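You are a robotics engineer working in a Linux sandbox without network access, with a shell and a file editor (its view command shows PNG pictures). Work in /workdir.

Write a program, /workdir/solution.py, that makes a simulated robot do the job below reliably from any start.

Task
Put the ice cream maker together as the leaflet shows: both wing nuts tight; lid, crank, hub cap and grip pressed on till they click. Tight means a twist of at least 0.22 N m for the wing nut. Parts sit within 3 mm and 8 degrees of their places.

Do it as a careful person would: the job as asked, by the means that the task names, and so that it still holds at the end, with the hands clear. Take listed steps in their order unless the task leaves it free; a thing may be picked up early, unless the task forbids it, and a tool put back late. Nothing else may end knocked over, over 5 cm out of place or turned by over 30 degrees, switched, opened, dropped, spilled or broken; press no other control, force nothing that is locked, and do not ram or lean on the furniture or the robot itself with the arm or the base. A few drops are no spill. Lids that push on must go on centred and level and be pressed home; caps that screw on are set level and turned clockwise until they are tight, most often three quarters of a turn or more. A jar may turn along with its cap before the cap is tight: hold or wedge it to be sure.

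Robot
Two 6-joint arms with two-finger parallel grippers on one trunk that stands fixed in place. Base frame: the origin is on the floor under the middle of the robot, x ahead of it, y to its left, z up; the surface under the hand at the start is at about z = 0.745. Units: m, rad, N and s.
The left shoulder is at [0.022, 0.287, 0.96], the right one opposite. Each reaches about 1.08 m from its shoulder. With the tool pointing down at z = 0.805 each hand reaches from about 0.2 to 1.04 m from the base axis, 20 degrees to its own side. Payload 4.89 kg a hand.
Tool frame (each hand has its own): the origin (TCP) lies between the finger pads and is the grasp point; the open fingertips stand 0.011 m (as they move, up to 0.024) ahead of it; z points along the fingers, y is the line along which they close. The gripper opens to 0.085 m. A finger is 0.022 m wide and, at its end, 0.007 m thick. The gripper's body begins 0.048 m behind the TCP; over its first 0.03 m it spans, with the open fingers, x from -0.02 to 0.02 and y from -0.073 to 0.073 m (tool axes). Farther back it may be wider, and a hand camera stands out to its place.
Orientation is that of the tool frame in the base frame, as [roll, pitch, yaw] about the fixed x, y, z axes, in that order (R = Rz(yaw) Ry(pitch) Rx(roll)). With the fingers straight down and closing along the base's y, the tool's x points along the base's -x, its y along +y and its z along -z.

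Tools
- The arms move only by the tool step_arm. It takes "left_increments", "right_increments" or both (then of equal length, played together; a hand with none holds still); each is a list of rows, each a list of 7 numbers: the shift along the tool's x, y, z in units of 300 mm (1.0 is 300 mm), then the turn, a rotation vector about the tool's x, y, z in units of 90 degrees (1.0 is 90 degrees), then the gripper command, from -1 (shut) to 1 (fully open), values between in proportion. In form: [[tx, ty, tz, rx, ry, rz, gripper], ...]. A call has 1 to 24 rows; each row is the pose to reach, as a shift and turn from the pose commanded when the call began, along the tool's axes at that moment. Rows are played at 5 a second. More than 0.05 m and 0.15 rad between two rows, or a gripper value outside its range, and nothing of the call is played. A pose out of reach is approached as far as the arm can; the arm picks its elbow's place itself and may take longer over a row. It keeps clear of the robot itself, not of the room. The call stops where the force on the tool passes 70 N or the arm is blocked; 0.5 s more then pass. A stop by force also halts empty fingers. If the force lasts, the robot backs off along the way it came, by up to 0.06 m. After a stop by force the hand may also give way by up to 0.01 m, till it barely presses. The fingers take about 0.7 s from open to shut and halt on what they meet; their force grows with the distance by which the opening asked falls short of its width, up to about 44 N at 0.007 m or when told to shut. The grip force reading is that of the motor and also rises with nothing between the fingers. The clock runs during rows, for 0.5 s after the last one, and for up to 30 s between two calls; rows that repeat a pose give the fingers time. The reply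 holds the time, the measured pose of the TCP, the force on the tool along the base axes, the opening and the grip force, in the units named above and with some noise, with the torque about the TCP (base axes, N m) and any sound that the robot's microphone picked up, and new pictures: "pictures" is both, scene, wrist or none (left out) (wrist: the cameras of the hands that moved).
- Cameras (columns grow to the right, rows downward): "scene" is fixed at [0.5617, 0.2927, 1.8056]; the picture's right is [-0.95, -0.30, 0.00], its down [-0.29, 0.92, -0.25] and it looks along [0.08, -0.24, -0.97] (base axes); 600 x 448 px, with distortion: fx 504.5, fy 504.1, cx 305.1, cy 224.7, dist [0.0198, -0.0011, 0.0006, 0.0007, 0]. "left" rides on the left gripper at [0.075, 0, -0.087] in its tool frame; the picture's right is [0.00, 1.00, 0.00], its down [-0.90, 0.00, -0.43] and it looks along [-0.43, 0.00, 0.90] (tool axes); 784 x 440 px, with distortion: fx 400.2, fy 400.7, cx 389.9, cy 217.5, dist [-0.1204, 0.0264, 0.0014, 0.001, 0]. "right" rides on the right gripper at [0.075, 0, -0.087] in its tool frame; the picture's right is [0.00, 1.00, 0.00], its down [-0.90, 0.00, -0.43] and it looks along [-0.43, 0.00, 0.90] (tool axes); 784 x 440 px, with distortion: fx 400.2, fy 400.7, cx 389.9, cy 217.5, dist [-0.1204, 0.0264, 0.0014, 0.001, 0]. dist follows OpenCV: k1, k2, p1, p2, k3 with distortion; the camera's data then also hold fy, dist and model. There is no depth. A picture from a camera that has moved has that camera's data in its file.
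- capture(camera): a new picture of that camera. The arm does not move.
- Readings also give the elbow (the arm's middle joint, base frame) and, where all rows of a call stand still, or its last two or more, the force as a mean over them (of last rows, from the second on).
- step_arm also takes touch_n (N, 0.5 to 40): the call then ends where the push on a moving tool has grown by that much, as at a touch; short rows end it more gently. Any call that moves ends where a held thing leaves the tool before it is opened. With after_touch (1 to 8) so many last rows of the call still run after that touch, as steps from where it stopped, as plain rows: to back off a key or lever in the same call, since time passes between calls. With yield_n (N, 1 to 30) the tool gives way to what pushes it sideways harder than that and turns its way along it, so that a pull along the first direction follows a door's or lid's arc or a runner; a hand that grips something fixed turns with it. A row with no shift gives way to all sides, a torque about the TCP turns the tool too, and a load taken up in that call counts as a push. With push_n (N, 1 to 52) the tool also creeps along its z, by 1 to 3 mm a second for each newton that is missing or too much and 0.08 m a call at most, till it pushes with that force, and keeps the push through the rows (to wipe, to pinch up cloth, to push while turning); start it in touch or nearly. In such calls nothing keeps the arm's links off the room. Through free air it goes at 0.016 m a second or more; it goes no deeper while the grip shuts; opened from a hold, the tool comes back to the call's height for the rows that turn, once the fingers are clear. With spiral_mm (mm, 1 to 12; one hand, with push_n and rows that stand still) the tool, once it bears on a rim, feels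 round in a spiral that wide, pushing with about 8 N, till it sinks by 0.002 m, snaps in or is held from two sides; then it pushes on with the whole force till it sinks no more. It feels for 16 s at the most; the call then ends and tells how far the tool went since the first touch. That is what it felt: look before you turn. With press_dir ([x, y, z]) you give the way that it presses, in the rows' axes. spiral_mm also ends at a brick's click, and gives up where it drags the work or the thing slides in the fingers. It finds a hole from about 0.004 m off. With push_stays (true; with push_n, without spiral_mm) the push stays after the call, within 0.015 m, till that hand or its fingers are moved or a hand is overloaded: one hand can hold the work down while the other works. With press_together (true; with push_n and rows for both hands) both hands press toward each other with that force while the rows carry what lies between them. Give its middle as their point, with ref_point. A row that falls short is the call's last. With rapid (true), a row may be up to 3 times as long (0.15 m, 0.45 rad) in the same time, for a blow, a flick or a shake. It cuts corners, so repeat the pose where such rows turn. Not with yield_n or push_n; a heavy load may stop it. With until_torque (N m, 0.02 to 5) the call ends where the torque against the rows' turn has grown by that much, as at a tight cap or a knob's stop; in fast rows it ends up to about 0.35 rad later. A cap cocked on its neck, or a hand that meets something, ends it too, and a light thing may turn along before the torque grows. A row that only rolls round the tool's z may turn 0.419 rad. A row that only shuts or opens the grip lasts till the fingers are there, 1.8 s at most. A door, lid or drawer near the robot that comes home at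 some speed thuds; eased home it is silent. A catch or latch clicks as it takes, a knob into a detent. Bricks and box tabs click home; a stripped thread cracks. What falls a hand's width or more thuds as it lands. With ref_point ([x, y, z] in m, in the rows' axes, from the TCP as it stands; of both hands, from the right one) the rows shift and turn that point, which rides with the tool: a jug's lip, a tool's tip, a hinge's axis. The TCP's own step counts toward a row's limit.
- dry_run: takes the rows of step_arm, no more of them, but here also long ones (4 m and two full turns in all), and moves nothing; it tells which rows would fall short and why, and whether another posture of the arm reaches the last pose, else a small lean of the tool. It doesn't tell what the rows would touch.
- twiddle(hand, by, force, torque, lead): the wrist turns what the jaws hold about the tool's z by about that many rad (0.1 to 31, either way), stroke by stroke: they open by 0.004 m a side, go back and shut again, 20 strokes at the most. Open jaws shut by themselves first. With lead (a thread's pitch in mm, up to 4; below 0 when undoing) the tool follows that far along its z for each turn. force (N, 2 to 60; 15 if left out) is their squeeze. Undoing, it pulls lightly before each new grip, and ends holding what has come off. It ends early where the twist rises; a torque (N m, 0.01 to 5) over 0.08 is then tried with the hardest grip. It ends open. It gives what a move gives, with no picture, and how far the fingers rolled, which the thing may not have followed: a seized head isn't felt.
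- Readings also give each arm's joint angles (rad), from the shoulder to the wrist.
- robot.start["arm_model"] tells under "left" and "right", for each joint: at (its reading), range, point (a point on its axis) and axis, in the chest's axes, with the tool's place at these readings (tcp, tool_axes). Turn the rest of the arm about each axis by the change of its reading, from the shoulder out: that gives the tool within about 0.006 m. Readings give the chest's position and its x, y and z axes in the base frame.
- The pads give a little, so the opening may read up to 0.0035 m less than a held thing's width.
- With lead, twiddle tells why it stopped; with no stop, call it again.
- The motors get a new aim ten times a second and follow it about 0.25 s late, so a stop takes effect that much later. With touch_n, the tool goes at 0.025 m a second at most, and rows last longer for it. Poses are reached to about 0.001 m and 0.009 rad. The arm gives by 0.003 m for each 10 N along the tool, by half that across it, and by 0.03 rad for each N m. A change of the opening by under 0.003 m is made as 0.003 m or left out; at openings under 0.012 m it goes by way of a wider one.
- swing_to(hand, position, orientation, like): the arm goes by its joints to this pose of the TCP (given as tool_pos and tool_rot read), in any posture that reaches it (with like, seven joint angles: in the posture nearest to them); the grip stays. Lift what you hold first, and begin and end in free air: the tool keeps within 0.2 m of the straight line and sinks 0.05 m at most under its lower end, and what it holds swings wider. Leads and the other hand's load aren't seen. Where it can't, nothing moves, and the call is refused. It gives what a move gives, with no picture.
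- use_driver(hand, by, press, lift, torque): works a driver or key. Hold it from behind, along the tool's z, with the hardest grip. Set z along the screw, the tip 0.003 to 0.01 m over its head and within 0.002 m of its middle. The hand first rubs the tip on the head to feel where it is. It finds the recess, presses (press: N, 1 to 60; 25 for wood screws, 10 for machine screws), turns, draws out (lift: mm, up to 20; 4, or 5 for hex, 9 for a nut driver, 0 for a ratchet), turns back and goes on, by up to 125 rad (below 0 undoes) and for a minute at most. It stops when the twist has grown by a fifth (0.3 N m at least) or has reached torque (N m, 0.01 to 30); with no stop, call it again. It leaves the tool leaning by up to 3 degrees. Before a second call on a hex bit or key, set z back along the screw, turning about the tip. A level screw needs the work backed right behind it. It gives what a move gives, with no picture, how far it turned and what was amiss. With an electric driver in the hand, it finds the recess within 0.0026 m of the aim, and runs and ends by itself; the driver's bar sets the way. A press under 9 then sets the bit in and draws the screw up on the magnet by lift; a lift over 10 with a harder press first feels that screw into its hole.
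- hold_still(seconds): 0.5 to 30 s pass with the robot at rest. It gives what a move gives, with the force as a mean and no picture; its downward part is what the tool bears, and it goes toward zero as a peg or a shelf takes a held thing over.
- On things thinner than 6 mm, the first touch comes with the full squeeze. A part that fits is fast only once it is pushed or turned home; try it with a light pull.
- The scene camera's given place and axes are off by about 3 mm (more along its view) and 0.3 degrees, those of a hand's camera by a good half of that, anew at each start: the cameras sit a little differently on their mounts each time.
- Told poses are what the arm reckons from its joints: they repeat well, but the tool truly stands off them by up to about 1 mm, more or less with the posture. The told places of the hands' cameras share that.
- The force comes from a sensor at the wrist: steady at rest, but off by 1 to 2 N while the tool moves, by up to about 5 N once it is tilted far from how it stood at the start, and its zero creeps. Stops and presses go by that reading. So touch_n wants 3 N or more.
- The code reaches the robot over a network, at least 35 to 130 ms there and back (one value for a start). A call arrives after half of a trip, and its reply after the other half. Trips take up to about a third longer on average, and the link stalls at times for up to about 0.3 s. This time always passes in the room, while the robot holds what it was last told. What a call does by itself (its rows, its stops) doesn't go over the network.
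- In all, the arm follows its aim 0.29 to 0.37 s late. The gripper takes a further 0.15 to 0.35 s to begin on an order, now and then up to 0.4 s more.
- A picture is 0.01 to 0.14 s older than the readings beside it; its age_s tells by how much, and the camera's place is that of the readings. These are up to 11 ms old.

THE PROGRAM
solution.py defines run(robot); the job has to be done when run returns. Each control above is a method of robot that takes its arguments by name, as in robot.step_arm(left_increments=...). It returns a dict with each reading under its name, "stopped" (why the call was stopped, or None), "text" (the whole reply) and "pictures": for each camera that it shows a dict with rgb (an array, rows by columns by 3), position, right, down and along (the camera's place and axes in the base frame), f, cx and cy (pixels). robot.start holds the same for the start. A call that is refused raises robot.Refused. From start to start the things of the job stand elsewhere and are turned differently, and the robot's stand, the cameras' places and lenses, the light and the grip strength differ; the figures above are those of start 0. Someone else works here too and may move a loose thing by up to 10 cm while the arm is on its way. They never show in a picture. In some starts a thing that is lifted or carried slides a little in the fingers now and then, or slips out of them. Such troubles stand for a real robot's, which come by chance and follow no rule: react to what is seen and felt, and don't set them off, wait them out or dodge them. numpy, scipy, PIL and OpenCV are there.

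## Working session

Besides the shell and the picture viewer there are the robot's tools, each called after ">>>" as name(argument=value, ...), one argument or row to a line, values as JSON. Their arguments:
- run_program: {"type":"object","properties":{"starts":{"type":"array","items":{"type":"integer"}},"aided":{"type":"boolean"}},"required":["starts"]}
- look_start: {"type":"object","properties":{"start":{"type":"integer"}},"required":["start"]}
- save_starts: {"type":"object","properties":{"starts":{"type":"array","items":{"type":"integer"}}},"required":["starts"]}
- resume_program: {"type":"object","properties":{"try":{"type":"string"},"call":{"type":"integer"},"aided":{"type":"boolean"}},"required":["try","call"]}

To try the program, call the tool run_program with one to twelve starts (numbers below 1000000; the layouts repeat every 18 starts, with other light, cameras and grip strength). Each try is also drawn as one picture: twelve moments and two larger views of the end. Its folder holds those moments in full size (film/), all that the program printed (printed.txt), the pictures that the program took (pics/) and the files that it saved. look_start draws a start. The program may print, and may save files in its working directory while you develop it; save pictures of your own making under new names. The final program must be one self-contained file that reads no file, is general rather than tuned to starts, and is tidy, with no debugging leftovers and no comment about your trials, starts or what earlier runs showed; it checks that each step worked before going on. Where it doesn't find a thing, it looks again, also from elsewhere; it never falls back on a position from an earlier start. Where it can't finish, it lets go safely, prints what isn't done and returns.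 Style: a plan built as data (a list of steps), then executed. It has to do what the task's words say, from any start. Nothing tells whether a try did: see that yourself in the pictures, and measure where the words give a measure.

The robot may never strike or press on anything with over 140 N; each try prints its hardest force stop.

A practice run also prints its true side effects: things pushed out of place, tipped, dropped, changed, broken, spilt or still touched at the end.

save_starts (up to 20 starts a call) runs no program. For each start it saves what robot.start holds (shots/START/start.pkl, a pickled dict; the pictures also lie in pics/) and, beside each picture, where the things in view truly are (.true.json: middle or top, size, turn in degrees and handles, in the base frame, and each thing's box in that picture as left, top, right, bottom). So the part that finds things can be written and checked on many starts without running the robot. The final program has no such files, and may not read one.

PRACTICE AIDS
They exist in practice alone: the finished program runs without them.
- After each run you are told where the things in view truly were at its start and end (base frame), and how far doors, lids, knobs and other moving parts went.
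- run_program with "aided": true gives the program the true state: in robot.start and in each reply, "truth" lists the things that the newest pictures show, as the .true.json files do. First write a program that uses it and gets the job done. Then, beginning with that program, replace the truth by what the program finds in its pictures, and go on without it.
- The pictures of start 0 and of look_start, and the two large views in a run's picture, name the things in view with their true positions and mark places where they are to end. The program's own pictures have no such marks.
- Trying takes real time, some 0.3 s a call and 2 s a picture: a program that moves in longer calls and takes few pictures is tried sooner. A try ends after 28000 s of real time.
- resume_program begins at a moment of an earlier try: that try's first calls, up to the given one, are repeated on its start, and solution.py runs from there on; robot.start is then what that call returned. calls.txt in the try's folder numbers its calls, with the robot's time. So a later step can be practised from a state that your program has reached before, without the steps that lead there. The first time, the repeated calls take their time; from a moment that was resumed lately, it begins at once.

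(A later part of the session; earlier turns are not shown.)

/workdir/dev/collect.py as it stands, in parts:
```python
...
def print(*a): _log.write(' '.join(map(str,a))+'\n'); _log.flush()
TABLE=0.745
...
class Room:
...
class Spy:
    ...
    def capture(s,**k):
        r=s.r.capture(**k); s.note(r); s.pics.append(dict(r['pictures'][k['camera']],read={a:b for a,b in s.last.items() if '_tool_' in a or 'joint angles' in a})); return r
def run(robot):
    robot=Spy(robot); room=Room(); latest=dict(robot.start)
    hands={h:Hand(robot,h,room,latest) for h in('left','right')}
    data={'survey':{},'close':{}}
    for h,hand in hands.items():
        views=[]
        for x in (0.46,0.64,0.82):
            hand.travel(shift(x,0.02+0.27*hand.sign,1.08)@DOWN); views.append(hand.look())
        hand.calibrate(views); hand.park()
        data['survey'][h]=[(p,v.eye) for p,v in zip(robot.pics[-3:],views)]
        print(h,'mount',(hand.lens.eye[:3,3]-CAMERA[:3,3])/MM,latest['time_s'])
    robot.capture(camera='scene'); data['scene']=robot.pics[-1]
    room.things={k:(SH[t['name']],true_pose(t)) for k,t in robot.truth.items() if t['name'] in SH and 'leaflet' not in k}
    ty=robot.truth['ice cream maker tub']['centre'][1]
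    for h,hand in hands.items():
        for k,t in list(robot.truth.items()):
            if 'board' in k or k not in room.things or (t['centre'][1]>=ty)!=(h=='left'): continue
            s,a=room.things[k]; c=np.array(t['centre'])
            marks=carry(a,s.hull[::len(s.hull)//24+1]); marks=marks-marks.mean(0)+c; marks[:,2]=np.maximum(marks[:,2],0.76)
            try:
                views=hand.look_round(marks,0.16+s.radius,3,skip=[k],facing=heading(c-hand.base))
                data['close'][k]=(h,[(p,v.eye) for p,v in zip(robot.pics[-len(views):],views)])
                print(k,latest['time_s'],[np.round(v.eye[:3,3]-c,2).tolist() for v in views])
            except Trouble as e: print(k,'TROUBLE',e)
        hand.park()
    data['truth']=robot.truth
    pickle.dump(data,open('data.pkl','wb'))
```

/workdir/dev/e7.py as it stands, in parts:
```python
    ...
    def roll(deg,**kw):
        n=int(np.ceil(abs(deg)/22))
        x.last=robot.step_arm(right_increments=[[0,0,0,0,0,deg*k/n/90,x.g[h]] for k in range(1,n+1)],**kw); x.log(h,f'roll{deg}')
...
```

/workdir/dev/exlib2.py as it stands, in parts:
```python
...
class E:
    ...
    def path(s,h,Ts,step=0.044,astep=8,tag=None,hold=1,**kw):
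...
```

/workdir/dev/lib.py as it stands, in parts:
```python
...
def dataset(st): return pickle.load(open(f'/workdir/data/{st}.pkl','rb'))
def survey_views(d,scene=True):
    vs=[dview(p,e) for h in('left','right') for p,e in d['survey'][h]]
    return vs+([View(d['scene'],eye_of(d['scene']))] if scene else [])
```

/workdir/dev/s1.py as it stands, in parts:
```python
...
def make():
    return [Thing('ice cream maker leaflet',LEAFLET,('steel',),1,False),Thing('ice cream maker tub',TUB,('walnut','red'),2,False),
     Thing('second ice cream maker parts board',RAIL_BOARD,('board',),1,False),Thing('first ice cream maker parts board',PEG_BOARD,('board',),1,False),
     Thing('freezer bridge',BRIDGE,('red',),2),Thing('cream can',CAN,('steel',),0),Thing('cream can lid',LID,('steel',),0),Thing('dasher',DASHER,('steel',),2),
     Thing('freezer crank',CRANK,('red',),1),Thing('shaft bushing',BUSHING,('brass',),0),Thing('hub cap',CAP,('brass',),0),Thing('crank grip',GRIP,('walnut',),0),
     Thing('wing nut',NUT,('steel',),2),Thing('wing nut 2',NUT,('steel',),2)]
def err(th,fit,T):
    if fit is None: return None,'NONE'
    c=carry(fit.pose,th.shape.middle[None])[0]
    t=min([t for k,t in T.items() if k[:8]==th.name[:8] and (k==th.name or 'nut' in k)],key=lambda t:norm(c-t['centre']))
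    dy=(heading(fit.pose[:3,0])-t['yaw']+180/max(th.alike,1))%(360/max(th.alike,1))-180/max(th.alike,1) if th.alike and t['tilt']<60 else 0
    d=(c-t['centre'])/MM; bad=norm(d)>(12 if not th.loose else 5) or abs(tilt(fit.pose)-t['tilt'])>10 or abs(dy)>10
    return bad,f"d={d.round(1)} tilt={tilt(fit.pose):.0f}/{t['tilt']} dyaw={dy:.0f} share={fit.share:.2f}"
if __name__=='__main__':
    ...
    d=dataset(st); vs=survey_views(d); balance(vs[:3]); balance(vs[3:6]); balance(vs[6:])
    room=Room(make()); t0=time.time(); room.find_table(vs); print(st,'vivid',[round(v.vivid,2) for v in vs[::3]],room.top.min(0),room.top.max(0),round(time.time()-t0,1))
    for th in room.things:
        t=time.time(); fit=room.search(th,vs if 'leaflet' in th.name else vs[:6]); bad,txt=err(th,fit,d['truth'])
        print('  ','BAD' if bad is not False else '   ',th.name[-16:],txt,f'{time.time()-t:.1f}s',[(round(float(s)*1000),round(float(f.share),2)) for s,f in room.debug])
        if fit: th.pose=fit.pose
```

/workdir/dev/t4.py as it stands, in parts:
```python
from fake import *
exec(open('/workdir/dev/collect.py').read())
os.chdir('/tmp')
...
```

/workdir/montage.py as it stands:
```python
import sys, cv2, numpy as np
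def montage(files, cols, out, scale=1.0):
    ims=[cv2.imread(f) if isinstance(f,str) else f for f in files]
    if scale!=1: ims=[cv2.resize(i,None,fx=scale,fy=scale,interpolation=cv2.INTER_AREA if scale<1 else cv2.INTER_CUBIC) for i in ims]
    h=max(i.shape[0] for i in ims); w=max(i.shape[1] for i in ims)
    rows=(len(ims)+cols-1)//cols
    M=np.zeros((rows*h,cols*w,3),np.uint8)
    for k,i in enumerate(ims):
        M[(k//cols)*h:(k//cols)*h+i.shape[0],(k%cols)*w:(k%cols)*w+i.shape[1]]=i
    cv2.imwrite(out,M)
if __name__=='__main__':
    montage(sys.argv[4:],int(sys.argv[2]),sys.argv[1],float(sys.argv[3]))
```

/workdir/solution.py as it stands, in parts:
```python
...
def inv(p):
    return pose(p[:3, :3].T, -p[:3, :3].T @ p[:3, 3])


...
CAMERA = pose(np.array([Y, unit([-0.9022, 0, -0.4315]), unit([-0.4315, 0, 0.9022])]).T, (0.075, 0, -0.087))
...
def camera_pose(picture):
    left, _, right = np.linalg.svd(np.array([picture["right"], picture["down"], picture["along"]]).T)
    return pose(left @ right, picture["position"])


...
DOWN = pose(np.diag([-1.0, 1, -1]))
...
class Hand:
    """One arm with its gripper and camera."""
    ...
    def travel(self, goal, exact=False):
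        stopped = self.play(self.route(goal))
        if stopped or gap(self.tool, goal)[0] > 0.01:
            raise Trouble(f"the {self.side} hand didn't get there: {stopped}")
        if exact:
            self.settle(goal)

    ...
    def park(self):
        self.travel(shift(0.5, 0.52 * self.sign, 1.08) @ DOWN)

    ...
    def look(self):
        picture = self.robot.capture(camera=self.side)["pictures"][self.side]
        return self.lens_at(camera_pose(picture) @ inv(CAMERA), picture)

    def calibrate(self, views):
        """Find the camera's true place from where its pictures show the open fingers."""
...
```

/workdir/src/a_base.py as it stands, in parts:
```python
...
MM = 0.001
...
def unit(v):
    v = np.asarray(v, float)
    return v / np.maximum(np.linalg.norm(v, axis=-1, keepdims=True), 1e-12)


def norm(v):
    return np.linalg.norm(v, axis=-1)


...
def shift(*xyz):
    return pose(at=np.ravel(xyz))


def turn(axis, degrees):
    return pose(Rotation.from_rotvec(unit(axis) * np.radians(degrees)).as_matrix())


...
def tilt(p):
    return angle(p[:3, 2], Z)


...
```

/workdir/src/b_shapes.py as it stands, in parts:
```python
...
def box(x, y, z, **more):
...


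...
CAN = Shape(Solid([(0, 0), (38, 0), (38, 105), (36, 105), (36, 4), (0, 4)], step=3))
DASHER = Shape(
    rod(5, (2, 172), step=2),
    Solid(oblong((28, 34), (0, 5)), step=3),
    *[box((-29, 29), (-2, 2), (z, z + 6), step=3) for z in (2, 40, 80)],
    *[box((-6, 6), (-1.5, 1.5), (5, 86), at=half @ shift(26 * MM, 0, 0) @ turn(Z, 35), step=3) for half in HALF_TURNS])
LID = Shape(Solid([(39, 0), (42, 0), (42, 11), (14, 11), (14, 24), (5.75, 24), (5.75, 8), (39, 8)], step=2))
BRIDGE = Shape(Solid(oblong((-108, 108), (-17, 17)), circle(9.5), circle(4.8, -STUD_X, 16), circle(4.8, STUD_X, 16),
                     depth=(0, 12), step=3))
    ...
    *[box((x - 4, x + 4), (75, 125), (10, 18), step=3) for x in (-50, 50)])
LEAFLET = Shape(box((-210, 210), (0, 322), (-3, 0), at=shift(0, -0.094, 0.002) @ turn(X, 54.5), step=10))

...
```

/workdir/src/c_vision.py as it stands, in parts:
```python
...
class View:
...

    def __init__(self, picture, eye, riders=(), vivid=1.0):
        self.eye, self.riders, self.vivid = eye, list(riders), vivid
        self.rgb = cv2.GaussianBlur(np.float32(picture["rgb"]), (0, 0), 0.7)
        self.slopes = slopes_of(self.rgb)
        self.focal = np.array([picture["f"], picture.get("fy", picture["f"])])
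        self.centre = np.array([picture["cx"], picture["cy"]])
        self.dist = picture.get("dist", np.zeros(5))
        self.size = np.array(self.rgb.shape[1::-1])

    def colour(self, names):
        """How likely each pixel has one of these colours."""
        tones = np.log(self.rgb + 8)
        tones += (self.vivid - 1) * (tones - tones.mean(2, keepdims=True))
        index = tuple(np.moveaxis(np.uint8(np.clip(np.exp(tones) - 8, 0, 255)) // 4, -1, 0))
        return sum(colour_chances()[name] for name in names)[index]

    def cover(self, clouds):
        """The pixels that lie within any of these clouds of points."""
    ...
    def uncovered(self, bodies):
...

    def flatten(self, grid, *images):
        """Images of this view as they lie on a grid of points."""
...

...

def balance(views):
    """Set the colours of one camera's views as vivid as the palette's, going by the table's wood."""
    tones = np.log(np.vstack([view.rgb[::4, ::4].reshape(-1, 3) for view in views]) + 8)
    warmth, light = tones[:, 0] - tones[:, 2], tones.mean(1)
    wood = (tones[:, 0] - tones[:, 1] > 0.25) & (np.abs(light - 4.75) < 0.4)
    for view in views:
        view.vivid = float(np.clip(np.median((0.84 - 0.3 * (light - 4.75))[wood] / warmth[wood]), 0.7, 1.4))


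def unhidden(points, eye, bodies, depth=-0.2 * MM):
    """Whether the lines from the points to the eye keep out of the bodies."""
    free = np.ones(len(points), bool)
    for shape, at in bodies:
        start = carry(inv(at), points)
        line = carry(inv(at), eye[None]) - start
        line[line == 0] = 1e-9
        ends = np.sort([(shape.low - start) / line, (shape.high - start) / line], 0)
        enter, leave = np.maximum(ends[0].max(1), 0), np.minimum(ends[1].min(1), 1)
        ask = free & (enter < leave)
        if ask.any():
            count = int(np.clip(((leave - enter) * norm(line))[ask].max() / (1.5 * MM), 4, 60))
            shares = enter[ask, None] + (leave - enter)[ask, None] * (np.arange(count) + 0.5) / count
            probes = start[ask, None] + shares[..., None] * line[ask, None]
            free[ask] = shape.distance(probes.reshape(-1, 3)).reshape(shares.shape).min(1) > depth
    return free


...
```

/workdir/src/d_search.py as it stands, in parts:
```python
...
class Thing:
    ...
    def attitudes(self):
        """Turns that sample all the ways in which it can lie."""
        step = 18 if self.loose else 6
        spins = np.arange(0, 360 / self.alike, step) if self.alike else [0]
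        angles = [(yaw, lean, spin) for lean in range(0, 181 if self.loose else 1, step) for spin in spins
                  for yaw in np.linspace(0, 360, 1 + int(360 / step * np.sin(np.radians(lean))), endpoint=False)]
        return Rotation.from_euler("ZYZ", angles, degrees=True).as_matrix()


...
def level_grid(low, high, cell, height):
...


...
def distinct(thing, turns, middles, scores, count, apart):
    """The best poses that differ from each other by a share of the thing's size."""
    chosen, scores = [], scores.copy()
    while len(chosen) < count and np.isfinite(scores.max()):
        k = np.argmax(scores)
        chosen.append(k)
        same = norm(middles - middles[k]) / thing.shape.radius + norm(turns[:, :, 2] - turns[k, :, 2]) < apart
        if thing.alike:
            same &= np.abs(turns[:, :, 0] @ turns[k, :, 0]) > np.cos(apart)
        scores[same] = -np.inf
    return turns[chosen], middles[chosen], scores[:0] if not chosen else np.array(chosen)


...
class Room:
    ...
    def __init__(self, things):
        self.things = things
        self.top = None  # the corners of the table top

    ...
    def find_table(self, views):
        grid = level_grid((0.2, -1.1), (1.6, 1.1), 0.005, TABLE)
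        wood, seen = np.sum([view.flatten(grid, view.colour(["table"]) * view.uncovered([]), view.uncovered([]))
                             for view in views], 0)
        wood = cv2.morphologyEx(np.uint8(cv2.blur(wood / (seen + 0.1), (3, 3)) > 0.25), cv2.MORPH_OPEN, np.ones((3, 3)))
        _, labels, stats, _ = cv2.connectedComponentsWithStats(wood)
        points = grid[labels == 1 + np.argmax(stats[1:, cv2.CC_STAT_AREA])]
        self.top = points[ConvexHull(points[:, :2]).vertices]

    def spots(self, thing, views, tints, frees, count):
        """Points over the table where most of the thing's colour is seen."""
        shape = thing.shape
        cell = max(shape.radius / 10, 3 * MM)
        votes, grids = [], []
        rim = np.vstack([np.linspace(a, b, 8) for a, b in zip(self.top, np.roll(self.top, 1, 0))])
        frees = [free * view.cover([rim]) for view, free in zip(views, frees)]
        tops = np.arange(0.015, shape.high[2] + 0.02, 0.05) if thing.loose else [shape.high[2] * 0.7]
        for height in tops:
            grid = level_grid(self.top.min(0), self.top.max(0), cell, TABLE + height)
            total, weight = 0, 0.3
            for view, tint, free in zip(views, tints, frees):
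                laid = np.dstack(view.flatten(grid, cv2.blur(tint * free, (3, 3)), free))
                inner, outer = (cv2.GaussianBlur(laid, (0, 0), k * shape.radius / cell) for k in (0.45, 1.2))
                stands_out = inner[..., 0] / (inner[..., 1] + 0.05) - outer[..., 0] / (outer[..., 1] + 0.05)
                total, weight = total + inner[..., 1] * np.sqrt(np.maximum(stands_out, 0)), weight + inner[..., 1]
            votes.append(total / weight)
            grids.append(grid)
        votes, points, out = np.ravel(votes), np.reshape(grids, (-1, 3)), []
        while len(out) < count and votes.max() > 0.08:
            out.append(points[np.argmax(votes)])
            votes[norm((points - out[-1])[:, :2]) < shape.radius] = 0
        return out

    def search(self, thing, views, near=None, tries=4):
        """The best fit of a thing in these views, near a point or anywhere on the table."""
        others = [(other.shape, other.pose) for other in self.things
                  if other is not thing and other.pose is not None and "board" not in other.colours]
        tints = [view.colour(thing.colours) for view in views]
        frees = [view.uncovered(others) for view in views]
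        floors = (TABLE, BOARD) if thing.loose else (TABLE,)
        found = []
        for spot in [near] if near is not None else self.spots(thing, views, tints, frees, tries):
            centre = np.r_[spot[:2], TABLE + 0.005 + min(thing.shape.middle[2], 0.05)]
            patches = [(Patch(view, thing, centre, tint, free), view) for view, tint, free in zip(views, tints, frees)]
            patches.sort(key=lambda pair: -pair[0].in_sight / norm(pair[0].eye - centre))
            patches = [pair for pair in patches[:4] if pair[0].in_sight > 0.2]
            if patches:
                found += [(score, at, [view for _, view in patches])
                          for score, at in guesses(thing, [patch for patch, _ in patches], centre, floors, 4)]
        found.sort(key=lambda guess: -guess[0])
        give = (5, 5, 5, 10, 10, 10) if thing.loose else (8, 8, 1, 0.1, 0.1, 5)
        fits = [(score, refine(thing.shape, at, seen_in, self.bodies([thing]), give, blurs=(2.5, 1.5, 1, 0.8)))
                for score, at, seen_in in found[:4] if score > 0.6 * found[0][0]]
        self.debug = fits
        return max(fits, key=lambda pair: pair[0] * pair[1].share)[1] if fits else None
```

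```bash
cd /workdir; python - <<'E'
s=open('src/d_search.py').read()
s=s.replace("spins = np.arange(0, 360 / self.alike, step) if self.alike else [0]","spins = np.arange(0, -360 / self.alike, -step) if self.alike else [0]")
s=s.replace("scores[:0] if not chosen else np.array(chosen)","chosen")
open('src/d_search.py','w').write(s)
s=open('dev/s1.py').read()
s=s.replace("('steel',),1,False)","('steel',),2,False)").replace("('board',),1,False)","('board',),2,False)")
s=s.replace("Thing('cream can',CAN,('steel',),0),Thing('cream can lid',LID,('steel',),0),Thing('dasher',DASHER,('steel',),2),","Thing('dasher',DASHER,('steel',),2),Thing('cream can lid',LID,('steel',),0),Thing('cream can',CAN,('steel',),0),")
s=s.replace("'nut' in k)]","'nut' in k) or 'board' in k and 'board' in th.name]")
s=s.replace("abs(tilt(fit.pose)-t['tilt'])>10 or abs(dy)>10","abs((tilt(fit.pose) if th.shape is not BRIDGE else 90-abs(90-tilt(fit.pose)))-t['tilt'])>10 or abs(dy)>10")
s=s.replace("return bad,","return bool(bad),")
s=s.replace("print('  ','BAD'","if bad is not False: print('  ','BAD'")
open('dev/s1.py','w').write(s)
E
(python dev/s1.py 18 19 20 21 22 23 24 25 26 > /tmp/o1 2>&1 &  python dev/s1.py 27 28 29 30 31 32 33 34 35 > /tmp/o2 2>&1; wait); cat /tmp/o1 /tmp/o2
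```

```text
18 vivid [0.99, 0.96, 0.93] [ 0.51  -0.61   0.745] [1.325 0.6   0.745] 0.5
   BAD am maker leaflet d=[321.3 278.8  -1.9] tilt=0/0 dyaw=7 share=0.53 1.3s [(89, 0.53), (55, 0.53)]
   BAD dasher NONE 2.9s []
   BAD freezer crank d=[-0.7 -0.  -5.4] tilt=91/92 dyaw=0 share=0.48 2.6s [(63, 0.48), (60, 0.5), (57, 0.52), (54, 0.49)]
   BAD shaft bushing d=[ 1.4 -3.1 -0.3] tilt=12/0 dyaw=0 share=0.54 0.9s [(8, 0.54), (7, 0.16), (6, 0.17), (5, 0.49)]
   BAD hub cap d=[-1.4 -1.  -7.9] tilt=170/0 dyaw=0 share=0.62 0.7s [(29, 0.62), (27, 0.63), (25, 0.62), (25, 0.64)]
   BAD wing nut 2 d=[-1.2  0.2 -0.7] tilt=11/0 dyaw=5 share=0.40 2.2s [(6, 0.4), (4, 0.36)]
19 vivid [1.0, 1.1, 1.25] [ 0.56  -0.455  0.745] [1.375 0.755 0.745] 0.1
   BAD dasher d=[ 242.3 -414.5  -56.1] tilt=76/0 dyaw=-52 share=0.22 1.5s [(143, 0.14), (126, 0.22), (125, 0.19), (109, 0.2)]
   BAD wing nut d=[285.3   5.3  -4.9] tilt=70/0 dyaw=44 share=0.39 2.1s [(10, 0.32), (10, 0.35), (9, 0.39), (9, 0.34)]
   BAD wing nut 2 d=[311.5   2.8  -0. ] tilt=73/0 dyaw=-17 share=0.28 2.3s [(9, 0.28), (9, 0.25), (8, 0.15), (8, 0.26)]
20 vivid [0.96, 0.97, 1.08] [ 0.34  -0.605  0.745] [1.375 0.945 0.745] 0.2
   BAD am maker leaflet d=[366.3 -14.2  -1.1] tilt=0/0 dyaw=0 share=0.69 1.2s [(163, 0.69)]
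   BAD dasher NONE 2.1s []
   BAD hub cap d=[-0.4  1.9  2.1] tilt=146/33 dyaw=0 share=0.53 0.7s [(22, 0.53), (21, 0.53), (21, 0.5), (20, 0.49)]
   BAD wing nut 2 d=[ 1.3  0.5 -9. ] tilt=171/0 dyaw=-8 share=0.45 2.1s [(2, 0.44), (2, 0.45), (1, 0.41)]
21 vivid [1.12, 1.1, 1.1] [ 0.46  -0.66   0.745] [1.27  0.55  0.745] 0.1
   BAD hub cap d=[ 0.   1.6 -6.6] tilt=163/0 dyaw=0 share=0.56 0.6s [(31, 0.54), (30, 0.56), (29, 0.54), (27, 0.53)]
   BAD wing nut 2 d=[ 0.   1.1 -3. ] tilt=14/0 dyaw=-1 share=0.47 1.7s [(28, 0.47), (27, 0.46), (21, 0.41), (21, 0.47)]
22 vivid [1.22, 1.32, 1.17] [ 0.565 -0.6    0.745] [1.365 0.6   0.745] 0.1
   BAD cream can d=[ 180.3 -144.5    0. ] tilt=115/0 dyaw=0 share=0.69 0.9s [(132, 0.69), (127, 0.69)]
23 vivid [1.04, 0.99, 1.05] [ 0.51  -0.505  0.745] [1.32  0.705 0.745] 0.1
   BAD dasher d=[ 227.3 -452.9  -97. ] tilt=70/0 dyaw=-11 share=0.27 1.8s [(45, 0.27), (40, 0.16), (36, 0.28), (30, 0.21)]
   BAD hub cap d=[-0.8 -1.9 -8. ] tilt=174/0 dyaw=0 share=0.60 0.6s [(34, 0.6), (32, 0.59), (32, 0.6), (30, 0.6)]
   BAD wing nut 2 d=[318.2 -94.7  -2.4] tilt=49/0 dyaw=-39 share=0.30 2.6s [(2, 0.3), (2, 0.29), (2, 0.22), (1, 0.29)]
24 vivid [1.03, 1.01, 1.13] [ 0.515 -0.605  0.745] [1.325 0.6   0.745] 0.2
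   BAD am maker leaflet d=[-23.6   1.6  -6.9] tilt=1/0 dyaw=-1 share=0.43 1.3s [(59, 0.43), (51, 0.39)]
   BAD dasher d=[ 479.1 -271.   -68.7] tilt=92/0 dyaw=80 share=0.26 1.7s [(123, 0.19), (120, 0.25), (116, 0.26), (106, 0.21)]
   BAD shaft bushing d=[ 0.  -1.  -2.5] tilt=11/0 dyaw=0 share=0.50 0.9s [(11, 0.5), (10, 0.49), (8, 0.51), (8, 0.51)]
   BAD hub cap d=[-1.1  0.8 -8. ] tilt=174/0 dyaw=0 share=0.68 1.0s [(32, 0.68), (30, 0.67), (30, 0.68), (21, 0.88)]
   BAD wing nut d=[348.5  34.5  17. ] tilt=135/128 dyaw=0 share=0.36 1.2s [(16, 0.28), (15, 0.34), (15, 0.36), (15, 0.31)]
25 vivid [1.04, 0.95, 1.04] [ 0.2   -0.835  0.745] [1.345 0.605 0.745] 0.1
   BAD dasher d=[ 46.6 355.8 -58.9] tilt=116/0 dyaw=48 share=0.26 2.3s [(57, 0.26), (50, 0.25), (45, 0.29), (43, 0.19)]
   BAD freezer crank d=[ 1.  -0.6 -5. ] tilt=91/90 dyaw=0 share=0.46 3.5s [(55, 0.46), (45, 0.46), (44, 0.4), (37, 0.35)]
   BAD crank grip d=[-0.3 -4.4 -5.7] tilt=65/87 dyaw=0 share=0.55 1.2s [(38, 0.55), (38, 0.5), (28, 0.54), (27, 0.49)]
   BAD wing nut d=[  32.5 -415.1   11.8] tilt=44/36 dyaw=-84 share=0.40 1.7s [(14, 0.4), (8, 0.34)]
   BAD wing nut 2 d=[420.5 422.4   6.1] tilt=83/0 dyaw=15 share=0.34 2.0s [(8, 0.34), (7, 0.19), (7, 0.26), (6, 0.25)]
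26 vivid [0.96, 0.93, 1.1] [ 0.51  -0.555  0.745] [1.345 0.66  0.745] 0.1
   BAD dasher NONE 1.5s []
   BAD wing nut 2 d=[618.5  40.9   4.4] tilt=36/0 dyaw=23 share=0.64 1.7s [(21, 0.48), (21, 0.49), (20, 0.59), (20, 0.64)]
27 vivid [1.11, 1.04, 1.13] [ 0.56  -0.455  0.745] [1.365 0.755 0.745] 0.5
   BAD am maker leaflet d=[198.7 -37.6  -0.4] tilt=0/0 dyaw=-8 share=0.45 1.3s [(134, 0.45), (84, 0.38)]
   BAD dasher d=[ -48.1 -183.3   11. ] tilt=86/100 dyaw=0 share=0.31 3.3s [(10, 0.31), (9, 0.25), (8, 0.28)]
   BAD wing nut 2 d=[279.1 347.1  -3.2] tilt=97/0 dyaw=8 share=0.29 1.9s [(2, 0.29)]
28 vivid [1.01, 1.03, 1.0] [ 0.415 -0.65   0.745] [1.22  0.55  0.745] 0.1
   BAD dasher d=[244.2 -24.3 -67.7] tilt=112/0 dyaw=73 share=0.24 1.9s [(152, 0.24)]
   BAD cream can lid d=[ 83.7 -42.7  -1.2] tilt=2/0 dyaw=0 share=0.55 0.9s [(108, 0.55), (70, 0.4)]
   BAD hub cap d=[-1.3  1.6  1.2] tilt=11/0 dyaw=0 share=0.80 0.8s [(22, 0.8), (20, 0.57), (20, 0.56), (20, 0.57)]
   BAD wing nut d=[  4.3  -4.4 -16. ] tilt=151/0 dyaw=7 share=0.60 1.9s [(44, 0.48), (40, 0.47), (38, 0.6), (34, 0.51)]
29 vivid [1.05, 0.92, 1.0] [ 0.2   -0.79   0.745] [1.595 1.015 0.745] 0.1
   BAD dasher d=[ 35.2 154.2 -35.7] tilt=136/0 dyaw=-79 share=0.21 1.8s [(11, 0.21), (9, 0.15)]
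   BAD cream can d=[-392.3   17.5  -15.4] tilt=100/0 dyaw=0 share=0.48 0.9s [(89, 0.48), (83, 0.48), (72, 0.56), (68, 0.62)]
   BAD hub cap d=[-2.6  1.5 -0.6] tilt=36/0 dyaw=0 share=0.76 0.8s [(15, 0.76), (14, 0.54), (13, 0.71), (12, 0.57)]
   BAD wing nut d=[ -50.  -387.2    6.4] tilt=41/0 dyaw=61 share=0.27 1.8s [(1, 0.27), (0, 0.27)]
   BAD wing nut 2 d=[ -21.8 -394.9   -0.3] tilt=46/0 dyaw=-39 share=0.39 1.8s [(5, 0.39)]
30 vivid [1.04, 0.98, 1.07] [ 0.465 -0.5    0.745] [1.28  0.705 0.745] 0.1
   BAD dasher d=[ 267.6 -377.7  -49. ] tilt=79/0 dyaw=-39 share=0.31 2.2s [(82, 0.22), (80, 0.17), (66, 0.22), (64, 0.31)]
   BAD hub cap d=[-310.4  635.9   12.5] tilt=109/0 dyaw=0 share=0.45 0.8s [(4, 0.45), (4, 0.37), (4, 0.4), (3, 0.45)]
   BAD wing nut d=[309.9 -79.1   4.4] tilt=79/0 dyaw=-9 share=0.31 2.0s [(9, 0.31), (7, 0.25), (7, 0.29), (7, 0.37)]
   BAD wing nut 2 d=[328.5 -77.5  -0. ] tilt=79/0 dyaw=-57 share=0.25 1.9s [(7, 0.25), (4, 0.25), (4, 0.15)]
31 vivid [1.14, 1.02, 1.09] [ 0.345 -0.665  0.745] [1.355 0.6   0.745] 0.1
   BAD am maker leaflet d=[-805.   -98.3   -1.9] tilt=0/0 dyaw=-11 share=0.43 1.1s [(156, 0.43), (116, 0.43)]
   BAD dasher NONE 1.8s []
   BAD wing nut 2 d=[ -69.3 -140.8   13.8] tilt=90/90 dyaw=0 share=0.43 1.4s [(19, 0.43), (18, 0.44), (18, 0.16), (17, 0.44)]
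32 vivid [1.06, 1.11, 1.1] [ 0.465 -0.6    0.745] [1.27  0.6   0.745] 0.1
   BAD dasher d=[ 240.9 -301.8  -55. ] tilt=64/0 dyaw=83 share=0.24 2.5s [(86, 0.24), (84, 0.19), (59, 0.23), (56, 0.28)]
   BAD freezer crank d=[ 4.4 -1.4 -3.7] tilt=76/90 dyaw=0 share=0.44 1.4s [(88, 0.44), (74, 0.43), (63, 0.56), (60, 0.48)]
33 vivid [1.11, 1.17, 1.12] [ 0.415 -0.5    0.745] [1.22  0.705 0.745] 0.1
   BAD dasher d=[ 275.6 -328.5  -58.7] tilt=67/0 dyaw=-7 share=0.36 1.5s [(158, 0.36), (102, 0.21), (102, 0.36), (100, 0.15)]
   BAD cream can lid d=[-2.   0.8 -5.6] tilt=0/0 dyaw=0 share=0.65 0.6s [(156, 0.65), (123, 0.68), (108, 0.37), (94, 0.4)]
   BAD freezer crank d=[ 625.2 -321.7    9. ] tilt=122/90 dyaw=0 share=0.49 1.8s [(66, 0.49), (58, 0.47), (57, 0.44), (56, 0.5)]
34 vivid [1.11, 1.1, 1.03] [ 0.56  -0.655  0.745] [1.38  0.555 0.745] 0.1
   BAD cream can d=[ 345.8 -271.8   -5.8] tilt=107/0 dyaw=0 share=0.83 0.7s [(118, 0.83), (112, 0.83), (96, 0.84), (94, 0.52)]
   BAD shaft bushing NONE 0.7s []
   BAD hub cap d=[-3.2  1.6  0.2] tilt=57/0 dyaw=0 share=0.74 0.7s [(18, 0.74), (15, 0.74), (14, 0.6), (13, 0.6)]
   BAD wing nut 2 d=[289.8 326.6  -6. ] tilt=73/0 dyaw=-59 share=0.50 2.2s [(21, 0.5), (21, 0.41), (20, 0.46), (18, 0.38)]
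35 vivid [0.99, 1.06, 1.09] [ 0.56  -0.6    0.745] [1.375 0.6   0.745] 0.1
   BAD am maker leaflet d=[358.5   7.6  -0.9] tilt=0/0 dyaw=-0 share=0.72 1.0s [(244, 0.72)]
   BAD dasher d=[286.7 -58.8 -39.5] tilt=44/0 dyaw=-84 share=0.21 2.0s [(75, 0.21), (64, 0.2), (55, 0.28), (54, 0.23)]
   BAD wing nut NONE 1.6s []
   BAD wing nut 2 NONE 1.6s []
```

```bash
cd /workdir; cat > /tmp/p.py <<'E'
import sys; sys.path.insert(0,'/workdir/dev')
from lib import *
ims=[]
for st in (20,25,29,31,22,19):
    d=dataset(st); vs=survey_views(d); balance(vs[:3]); balance(vs[3:6]); balance(vs[6:])
    grid = level_grid((0.2, -1.1), (1.6, 1.1), 0.005, TABLE)
    for views in (vs[:6],vs[6:]):
        wood, seen = np.sum([view.flatten(grid, view.colour(["table"]) * view.uncovered([]), view.uncovered([])) for view in views], 0)
        rgb=np.sum([view.flatten(grid, view.rgb*view.uncovered([])[...,None])[0] for view in views],0)/(seen[...,None]+1e-3)
        ims+=[np.uint8(rgb[:,:,::-1]),cv2.cvtColor(np.uint8(255*wood/(seen+0.1)),cv2.COLOR_GRAY2BGR)]
montage(ims,8,'/workdir/v/a.png',0.7)
E
python /tmp/p.py
```

```text
(no output)
```

View /workdir/v/a.png

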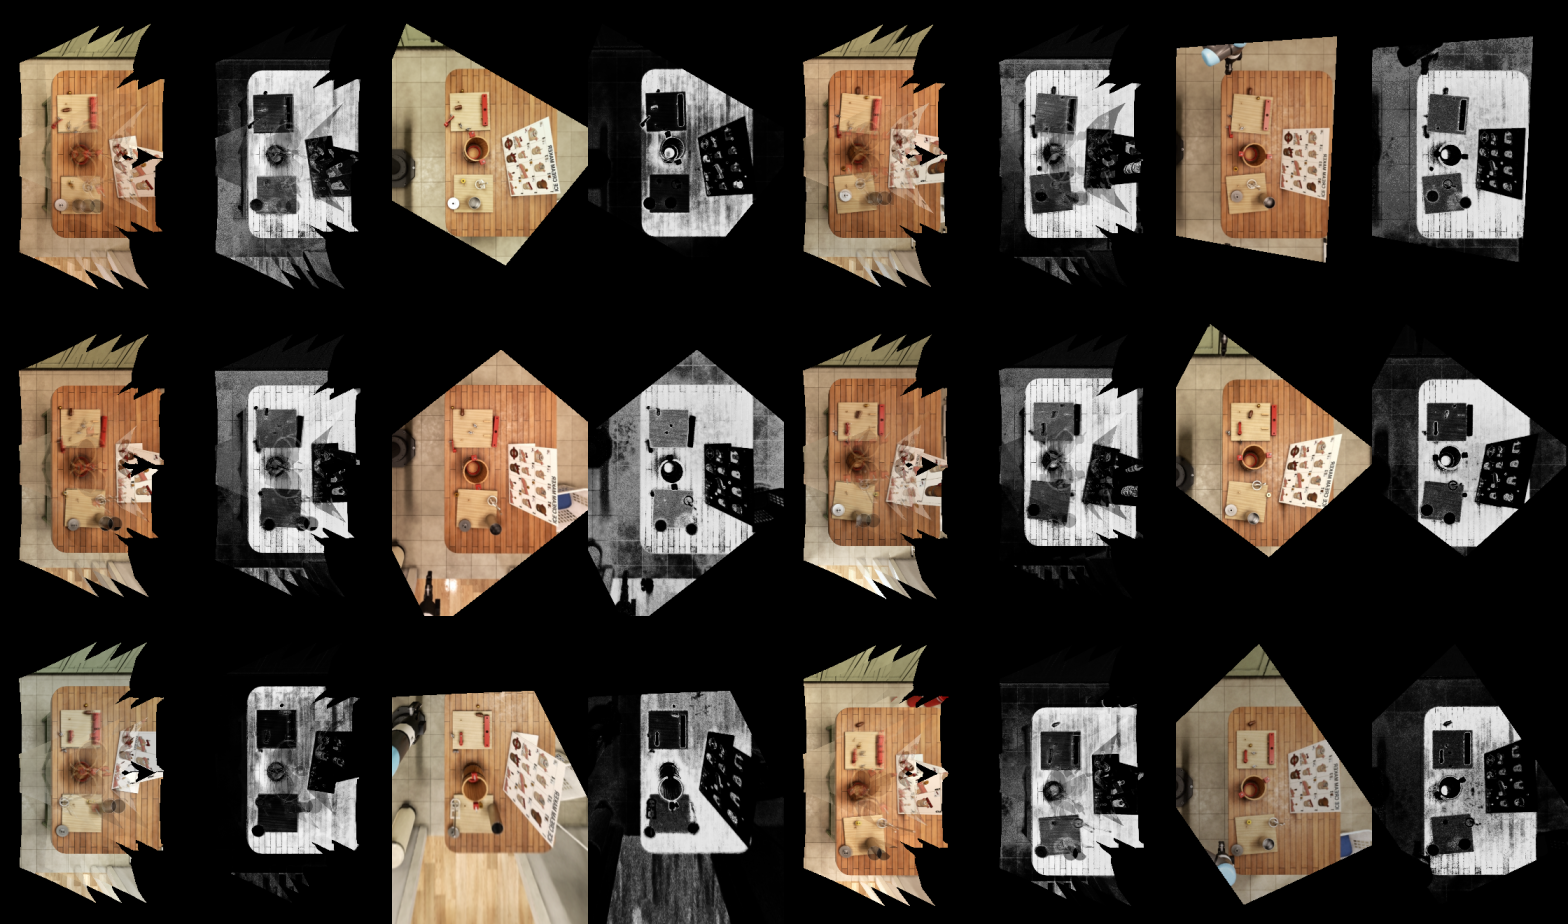

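```bash
cd /workdir; python - <<'E'
s=open('src/c_vision.py').read()
s=s.replace('''riders=(), vivid=1.0):
        self.eye, self.riders, self.vivid = eye, list(riders), vivid''','''riders=(), tuning=(1.0, 0.0)):
        self.eye, self.riders, self.tuning = eye, list(riders), tuning''')
s=s.replace('''        tones = np.log(self.rgb + 8)
        tones += (self.vivid - 1) * (tones - tones.mean(2, keepdims=True))
''','''        vivid, greener = self.tuning
        tones = np.log(self.rgb + 8) + np.float32([0, greener, 0])
        tones += (vivid - 1) * (tones - tones.mean(2, keepdims=True))
''')
a=s.index('def balance('); b=s.index('def unhidden(')
s=s[:a]+'''def balance(views):
    """Tune the colours of one camera's views to the palette, going by the table's wood."""
    red, green, blue = np.log(np.vstack([view.rgb[::4, ::4].reshape(-1, 3) for view in views]) + 8).T
    light = (red + green + blue) / 3
    wood = (red - green > max(0.22, 0.75 * np.percentile(red - green, 85))) & (np.abs(light - 4.75) < 0.4)
    if wood.any():
        vivid = np.median((0.84 - 0.3 * (light - 4.75))[wood] / (red - blue)[wood].clip(0.1))
        greener = np.median((0.54 * red + 0.46 * blue - green)[wood])
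        for view in views:
            view.tuning = float(np.clip(vivid, 0.7, 1.4)), float(np.clip(greener, -0.06, 0.06))


'''+s[b:]
open('src/c_vision.py','w').write(s)
s=open('src/d_search.py').read()
s=s.replace("(3, 3)) > 0.25), cv2.MORPH_OPEN","(3, 3)) > 0.6), cv2.MORPH_OPEN")
s=s.replace('''        _, labels, stats, _ = cv2.connectedComponentsWithStats(wood)
''','''        _, labels, stats, _ = cv2.connectedComponentsWithStats(cv2.morphologyEx(wood, cv2.MORPH_CLOSE, np.ones((7, 7))))
''')
s=s.replace('''        rim = np.vstack([np.linspace(a, b, 8) for a, b in zip(self.top, np.roll(self.top, 1, 0))])
        frees = [free * view.cover([rim]) for view, free in zip(views, frees)]
''','')
s=s.replace("[shape.high[2] * 0.7]","[min(shape.high[2] * 0.7, 0.1)]")
s=s.replace('''        tints = [view.colour(thing.colours) for view in views]
''','''        tints = [view.colour(thing.colours) * view.cover([self.top]) for view in views]
''')
s=s.replace('''        self.top = points[ConvexHull(points[:, :2]).vertices]
''','''        corners = points[ConvexHull(points[:, :2]).vertices]
        rim = np.vstack([np.linspace(a, b, 8) for a, b in zip(corners, np.roll(corners, 1, 0))])
        self.top = rim - 6 * MM * unit(rim - rim.mean(0))
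''')
s=s.replace("the corners of the table top","points round the rim of the table top")
s=s.replace('''        self.debug = fits
''','''        self.debug = fits; self.dspots=dspots
''').replace('''        for spot in [near] if near is not None else self.spots(thing, views, tints, frees, tries):''','''        dspots=[near] if near is not None else self.spots(thing, views, tints, frees, tries)
        for spot in dspots:''')
open('src/d_search.py','w').write(s)
s=open('src/b_shapes.py').read()
s=s.replace("at=shift(0, -0.094, 0.002) @ turn(X, 54.5), step=10))","at=shift(0, -0.094, 0.002) @ turn(X, 54.5), step=10),\n                box((-210, 210), (-94, 35), (0, 2), step=10))")
open('src/b_shapes.py','w').write(s)
s=open('dev/s1.py').read()
s=s.replace("[round(v.vivid,2) for v in vs[::3]]","[np.round(v.tuning,2) for v in vs[::3]]")
s=s.replace("for s,f in room.debug])","for s,f in room.debug],'spot',[int(norm((p-d['truth'][th.name]['centre'])[:2])*1000) for p in room.dspots])")
s=s.replace("bad=norm(d)>(12 if not th.loose else 5) or abs(","bad=norm(d)>12 or th.shape.radius>0.02 and abs(").replace("-t['tilt'])>10 or abs(dy)>10","-t['tilt'])>20 or abs(dy)>15")
open('dev/s1.py','w').write(s)
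E
cat > dev/par.sh <<'E'
#!/bin/bash
export OMP_NUM_THREADS=1 OPENBLAS_NUM_THREADS=1
(python $1 18 19 20 21 22 23 24 25 26 > /tmp/o1 2>&1 &  python $1 27 28 29 30 31 32 33 34 35 > /tmp/o2 2>&1; wait); cat /tmp/o1 /tmp/o2
E
chmod +x dev/par.sh; dev/par.sh dev/s1.py
```

```text
18 vivid [array([ 0.96, -0.01]), array([ 0.94, -0.03]), array([ 0.91, -0.02])] [ 0.523  -0.6001  0.745 ] [1.3066 0.5893 0.745 ] 0.4
   BAD dasher d=[102.8 210.  -40.9] tilt=148/0 dyaw=-30 share=0.22 1.9s [(22, 0.22), (16, 0.26)] spot [222, 210, 272, 281]
   BAD cream can d=[ 237.6 -531.9  -26.9] tilt=99/0 dyaw=0 share=0.88 1.0s [(54, 0.88), (38, 0.73), (35, 0.2), (35, 0.31)] spot [206, 631, 612, 207]
   BAD wing nut d=[411.1 339.7   8.6] tilt=85/0 dyaw=38 share=0.38 1.5s [(19, 0.29), (17, 0.38), (16, 0.35), (15, 0.37)] spot [2, 160, 537, 297]
19 vivid [array([0.95, 0.02]), array([ 1.09, -0.01]), array([ 1.28, -0.  ])] [ 0.5755 -0.445   0.745 ] [1.3604 0.7398 0.745 ] 0.1
   BAD dasher NONE 1.1s [] spot [207, 349, 141, 307]
   BAD cream can d=[ 287.3 -586.    -9.1] tilt=109/0 dyaw=0 share=0.74 0.6s [(78, 0.74), (65, 0.67), (60, 0.52)] spot [44, 111, 22, 687]
   BAD wing nut 2 d=[136.7 378.  -12.2] tilt=80/0 dyaw=3 share=0.34 1.4s [(4, 0.34), (3, 0.27)] spot [718, 691, 93, 487]
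20 vivid [array([0.9 , 0.01]), array([ 0.95, -0.02]), array([ 1.11, -0.03])] [ 0.5783 -0.5944  0.745 ] [1.3655 0.5843 0.745 ] 0.1
   BAD am maker leaflet d=[338.6  68.1  -1. ] tilt=0/0 dyaw=1 share=0.27 1.0s [(37, 0.27)] spot [41, 286, 306, 261]
   BAD dasher NONE 1.4s [] spot [426, 137, 255, 377]
   BAD freezer crank d=[645.  452.7  13.9] tilt=43/90 dyaw=0 share=0.40 1.7s [(55, 0.4), (50, 0.4), (44, 0.43), (42, 0.43)] spot [22, 469, 789, 746]
21 vivid [array([1.1 , 0.02]), array([1.08, 0.01]), array([1.07, 0.02])] [ 0.4726 -0.6394  0.745 ] [1.256  0.5394 0.745 ] 0.1
22 vivid [array([ 1.24, -0.  ]), array([ 1.36, -0.02]), array([ 1.23, -0.01])] [ 0.5737 -0.5893  0.745 ] [1.3551 0.5852 0.745 ] 0.1
   BAD cream can d=[ 180.8 -146.    -3.3] tilt=114/0 dyaw=0 share=0.74 0.8s [(54, 0.46), (52, 0.74), (51, 0.75), (45, 0.67)] spot [3, 261, 61, 200]
23 vivid [array([ 1.01, -0.  ]), array([ 0.98, -0.01]), array([ 1.04, -0.01])] [ 0.5259 -0.489   0.745 ] [1.3065 0.6946 0.745 ] 0.1
   BAD dasher d=[ 267.2 -404.   -35.7] tilt=62/0 dyaw=-62 share=0.21 1.4s [(19, 0.21), (17, 0.19)] spot [262, 216, 522, 137]
   BAD wing nut 2 d=[299.5 -81.4  12.5] tilt=128/0 dyaw=-84 share=0.33 1.6s [(19, 0.33), (19, 0.28), (19, 0.28), (17, 0.18)] spot [108, 364, 398, 326]
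24 vivid [array([1.01, 0.01]), array([ 1., -0.]), array([ 1.14, -0.01])] [ 0.5237 -0.5893  0.745 ] [1.3061 0.5895 0.745 ] 0.1
   BAD dasher d=[ 474.  -207.6   -8.3] tilt=71/0 dyaw=-22 share=0.26 1.3s [(108, 0.16), (86, 0.23), (84, 0.26), (81, 0.17)] spot [353, 178, 267, 583]
   BAD wing nut 2 NONE 1.8s [] spot [157, 413, 425, 390]
25 vivid [array([1.01, 0.02]), array([0.93, 0.03]), array([1.03, 0.02])] [ 0.5237 -0.5897  0.745 ] [1.3065 0.5897 0.745 ] 0.1
   BAD am maker leaflet d=[287.8 -11.1  -1.1] tilt=0/0 dyaw=-4 share=0.33 1.2s [(4, 0.33)] spot [38, 286, 302, 258]
   BAD dasher d=[217.  -61.9 -85. ] tilt=91/0 dyaw=14 share=0.32 1.4s [(11, 0.32)] spot [141, 251, 301, 163]
26 vivid [array([ 0.93, -0.02]), array([0.92, 0.  ]), array([ 1.1, -0. ])] [ 0.5248 -0.5398  0.745 ] [1.3212 0.6498 0.745 ] 0.1
27 vivid [array([1.09, 0.01]), array([1.04, 0.  ]), array([ 1.14, -0.01])] [ 0.5745 -0.4397  0.745 ] [1.356  0.7446 0.745 ] 0.4
   BAD cream can d=[ 305.3 -247.7  -14.9] tilt=100/0 dyaw=0 share=0.89 0.9s [(59, 0.89), (55, 0.72), (55, 0.55), (48, 0.56)] spot [38, 28, 105, 407]
   BAD wing nut 2 d=[121.6 515.4  -0.7] tilt=99/0 dyaw=71 share=0.26 1.3s [(9, 0.26), (8, 0.27)] spot [672, 651, 121, 631]
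28 vivid [array([ 0.99, -0.01]), array([ 1.  , -0.02]), array([ 1.  , -0.01])] [ 0.4257 -0.6398  0.745 ] [1.2112 0.5399 0.745 ] 0.1
   BAD am maker leaflet NONE 1.2s [] spot [17, 282, 271, 265]
   BAD dasher d=[225.8 -55.2 -21.5] tilt=133/0 dyaw=51 share=0.17 1.7s [(47, 0.17)] spot [260, 151, 326, 210]
   BAD cream can lid d=[ 83.7 -42.7  -1.2] tilt=2/0 dyaw=0 share=0.55 1.0s [(98, 0.55), (81, 0.4)] spot [90, 545, 412, 444]
   BAD wing nut 2 d=[258.4 330.6   5.5] tilt=101/0 dyaw=32 share=0.24 1.7s [(1, 0.24)] spot [423, 563, 444, 477]
29 vivid [array([1.  , 0.02]), array([0.91, 0.03]), array([0.98, 0.04])] [ 0.5746 -0.5448  0.745 ] [1.3662 0.6447 0.745 ] 0.1
   BAD dasher d=[ 27.3 135.3 -35.8] tilt=147/0 dyaw=-49 share=0.23 1.3s [(39, 0.23)] spot [263, 162, 126, 215]
   BAD cream can d=[ 240.5 -488.1  -32.5] tilt=106/0 dyaw=0 share=0.85 0.7s [(49, 0.85), (43, 0.76), (34, 0.26), (30, 0.43)] spot [134, 583, 137, 574]
30 vivid [array([ 1.02, -0.01]), array([0.96, 0.01]), array([ 1.06, -0.  ])] [ 0.4733 -0.4898  0.745 ] [1.2556 0.6894 0.745 ] 0.1
   BAD am maker leaflet d=[112.9 -88.7   0.7] tilt=0/0 dyaw=-88 share=0.28 1.3s [(34, 0.28)] spot [34, 297, 238, 255]
   BAD dasher d=[-188.9   91.4    2.5] tilt=30/0 dyaw=-53 share=0.18 1.5s [(8, 0.18)] spot [192, 200, 185, 292]
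   BAD cream can lid d=[ 541.6 -188.1   29.2] tilt=87/0 dyaw=0 share=0.65 0.8s [(79, 0.65), (55, 0.6), (50, 0.42)] spot [172, 609, 472, 384]
   BAD hub cap d=[303.  260.6  13.1] tilt=71/0 dyaw=0 share=0.53 0.6s [(16, 0.53), (13, 0.52), (10, 0.72), (10, 0.73)] spot [3, 394, 391, 410]
   BAD wing nut d=[-60.2 516.    4.2] tilt=100/0 dyaw=-3 share=0.23 1.6s [(11, 0.21), (11, 0.23), (9, 0.24)] spot [405, 526, 269, 74]
   BAD wing nut 2 d=[269.8 -74.2   8.3] tilt=128/0 dyaw=-4 share=0.19 1.8s [(2, 0.12), (2, 0.12), (2, 0.19), (2, 0.11)] spot [416, 275, 2, 475]
31 vivid [array([1.12, 0.02]), array([1.  , 0.04]), array([1.09, 0.02])] [ 0.5232 -0.5897  0.745 ] [1.311  0.5893 0.745 ] 0.1
   BAD am maker leaflet d=[104.5 -23.2  -1.2] tilt=0/0 dyaw=1 share=0.24 1.0s [(49, 0.24)] spot [65, 255, 322, 206]
   BAD dasher NONE 1.3s [] spot [297, 214, 239, 253]
   BAD wing nut 2 NONE 1.1s [] spot [727, 865, 708, 459]
32 vivid [array([1.03, 0.02]), array([ 1.08, -0.01]), array([ 1.1, -0. ])] [ 0.4774 -0.5903  0.745 ] [1.2555 0.5854 0.745 ] 0.1
   BAD dasher d=[ 303.4 -228.1  -41.7] tilt=71/0 dyaw=57 share=0.17 1.4s [(56, 0.17), (50, 0.17), (48, 0.16), (36, 0.16)] spot [265, 182, 409, 302]
33 vivid [array([1.09, 0.  ]), array([ 1.19, -0.02]), array([ 1.12, -0.  ])] [ 0.4231 -0.4899  0.745 ] [1.2105 0.6945 0.745 ] 0.1
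   BAD dasher d=[-31.6  11.7  -1.4] tilt=22/0 dyaw=-27 share=0.29 1.3s [(61, 0.29), (49, 0.32), (41, 0.23), (40, 0.28)] spot [131, 299, 106, 334]
34 vivid [array([1.09, 0.02]), array([1.08, 0.02]), array([1.01, 0.03])] [ 0.5775 -0.6394  0.745 ] [1.3653 0.5398 0.745 ] 0.1
   BAD shaft bushing d=[-12.   -7.3  17.8] tilt=98/61 dyaw=0 share=0.38 0.8s [(3, 0.38), (2, 0.37), (2, 0.29), (2, 0.36)] spot [0, 868, 19, 18]
35 vivid [array([0.98, 0.01]), array([ 1.04, -0.01]), array([ 1.1 , -0.01])] [ 0.5802 -0.1496  0.745 ] [1.3641 0.5892 0.745 ] 0.1
   BAD am maker leaflet d=[314.4 182.9  -1. ] tilt=0/0 dyaw=-0 share=0.63 1.2s [(17, 0.63), (16, 0.3)] spot [132, 290, 380, 613]
   BAD freezer bridge d=[322.2 352.3 -11.4] tilt=139/0 dyaw=-24 share=0.55 1.0s [(93, 0.55), (79, 0.54), (75, 0.47), (71, 0.42)] spot [474, 546, 408]
   BAD dasher d=[216.3 -61.6 -70.3] tilt=78/0 dyaw=-21 share=0.27 1.4s [(54, 0.27), (34, 0.21)] spot [303, 209, 317, 199]
   BAD freezer crank d=[327.3 355.7  -7.6] tilt=132/3 dyaw=177 share=0.24 2.0s [(4, 0.24)] spot [488, 438, 468, 517]
   BAD hub cap NONE 0.7s [] spot [571, 508, 553, 622]
   BAD crank grip d=[ 23.2 450.7   0.1] tilt=89/86 dyaw=0 share=0.51 1.2s [(1, 0.39), (1, 0.42), (1, 0.51), (1, 0.28)] spot [323, 468, 235, 490]
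   BAD wing nut d=[357.5 399.1   6.3] tilt=77/21 dyaw=47 share=0.19 1.2s [(8, 0.19), (5, 0.15)] spot [305, 526, 325, 522]
   BAD wing nut 2 d=[232.3 189.6   6.5] tilt=98/21 dyaw=66 share=0.21 1.3s [(3, 0.15), (2, 0.21)] spot [482, 417, 700, 681]
```

```bash
cd /workdir; python - <<'E'
s=open('dev/collect.py').read()
a=s.index('def run(robot)')
s=s[:a]+'''def run(robot):
    robot=Spy(robot); room=Room(); latest=dict(robot.start)
    hands={h:Hand(robot,h,room,latest) for h in('left','right')}
    data={'survey':{}}
    hands['right'].park()
    for h,hand in hands.items():
        views=[]
        for x,y in ((0.5,0.1),(0.66,0.1),(0.82,0.14),(0.82,0.42),(0.66,0.42),(0.5,0.42)):
            hand.travel(shift(x,0.02+y*hand.sign,1.08)@DOWN); views.append(hand.look())
        hand.calibrate(views[:3]); hand.park()
        data['survey'][h]=[(p,camera_pose(p)@inv(CAMERA)@hand.lens.eye) for p in robot.pics[-6:]]
        print(h,'mount',(hand.lens.eye[:3,3]-CAMERA[:3,3])/MM,latest['time_s'])
    robot.capture(camera='scene'); data['scene']=robot.pics[-1]
    data['truth']=robot.truth
    pickle.dump(data,open('data.pkl','wb'))
'''
open('dev/collect2.py','w').write(s)
E
cat src/[abce]_*.py dev/collect2.py > solution.py
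```

```text
(no output)
```

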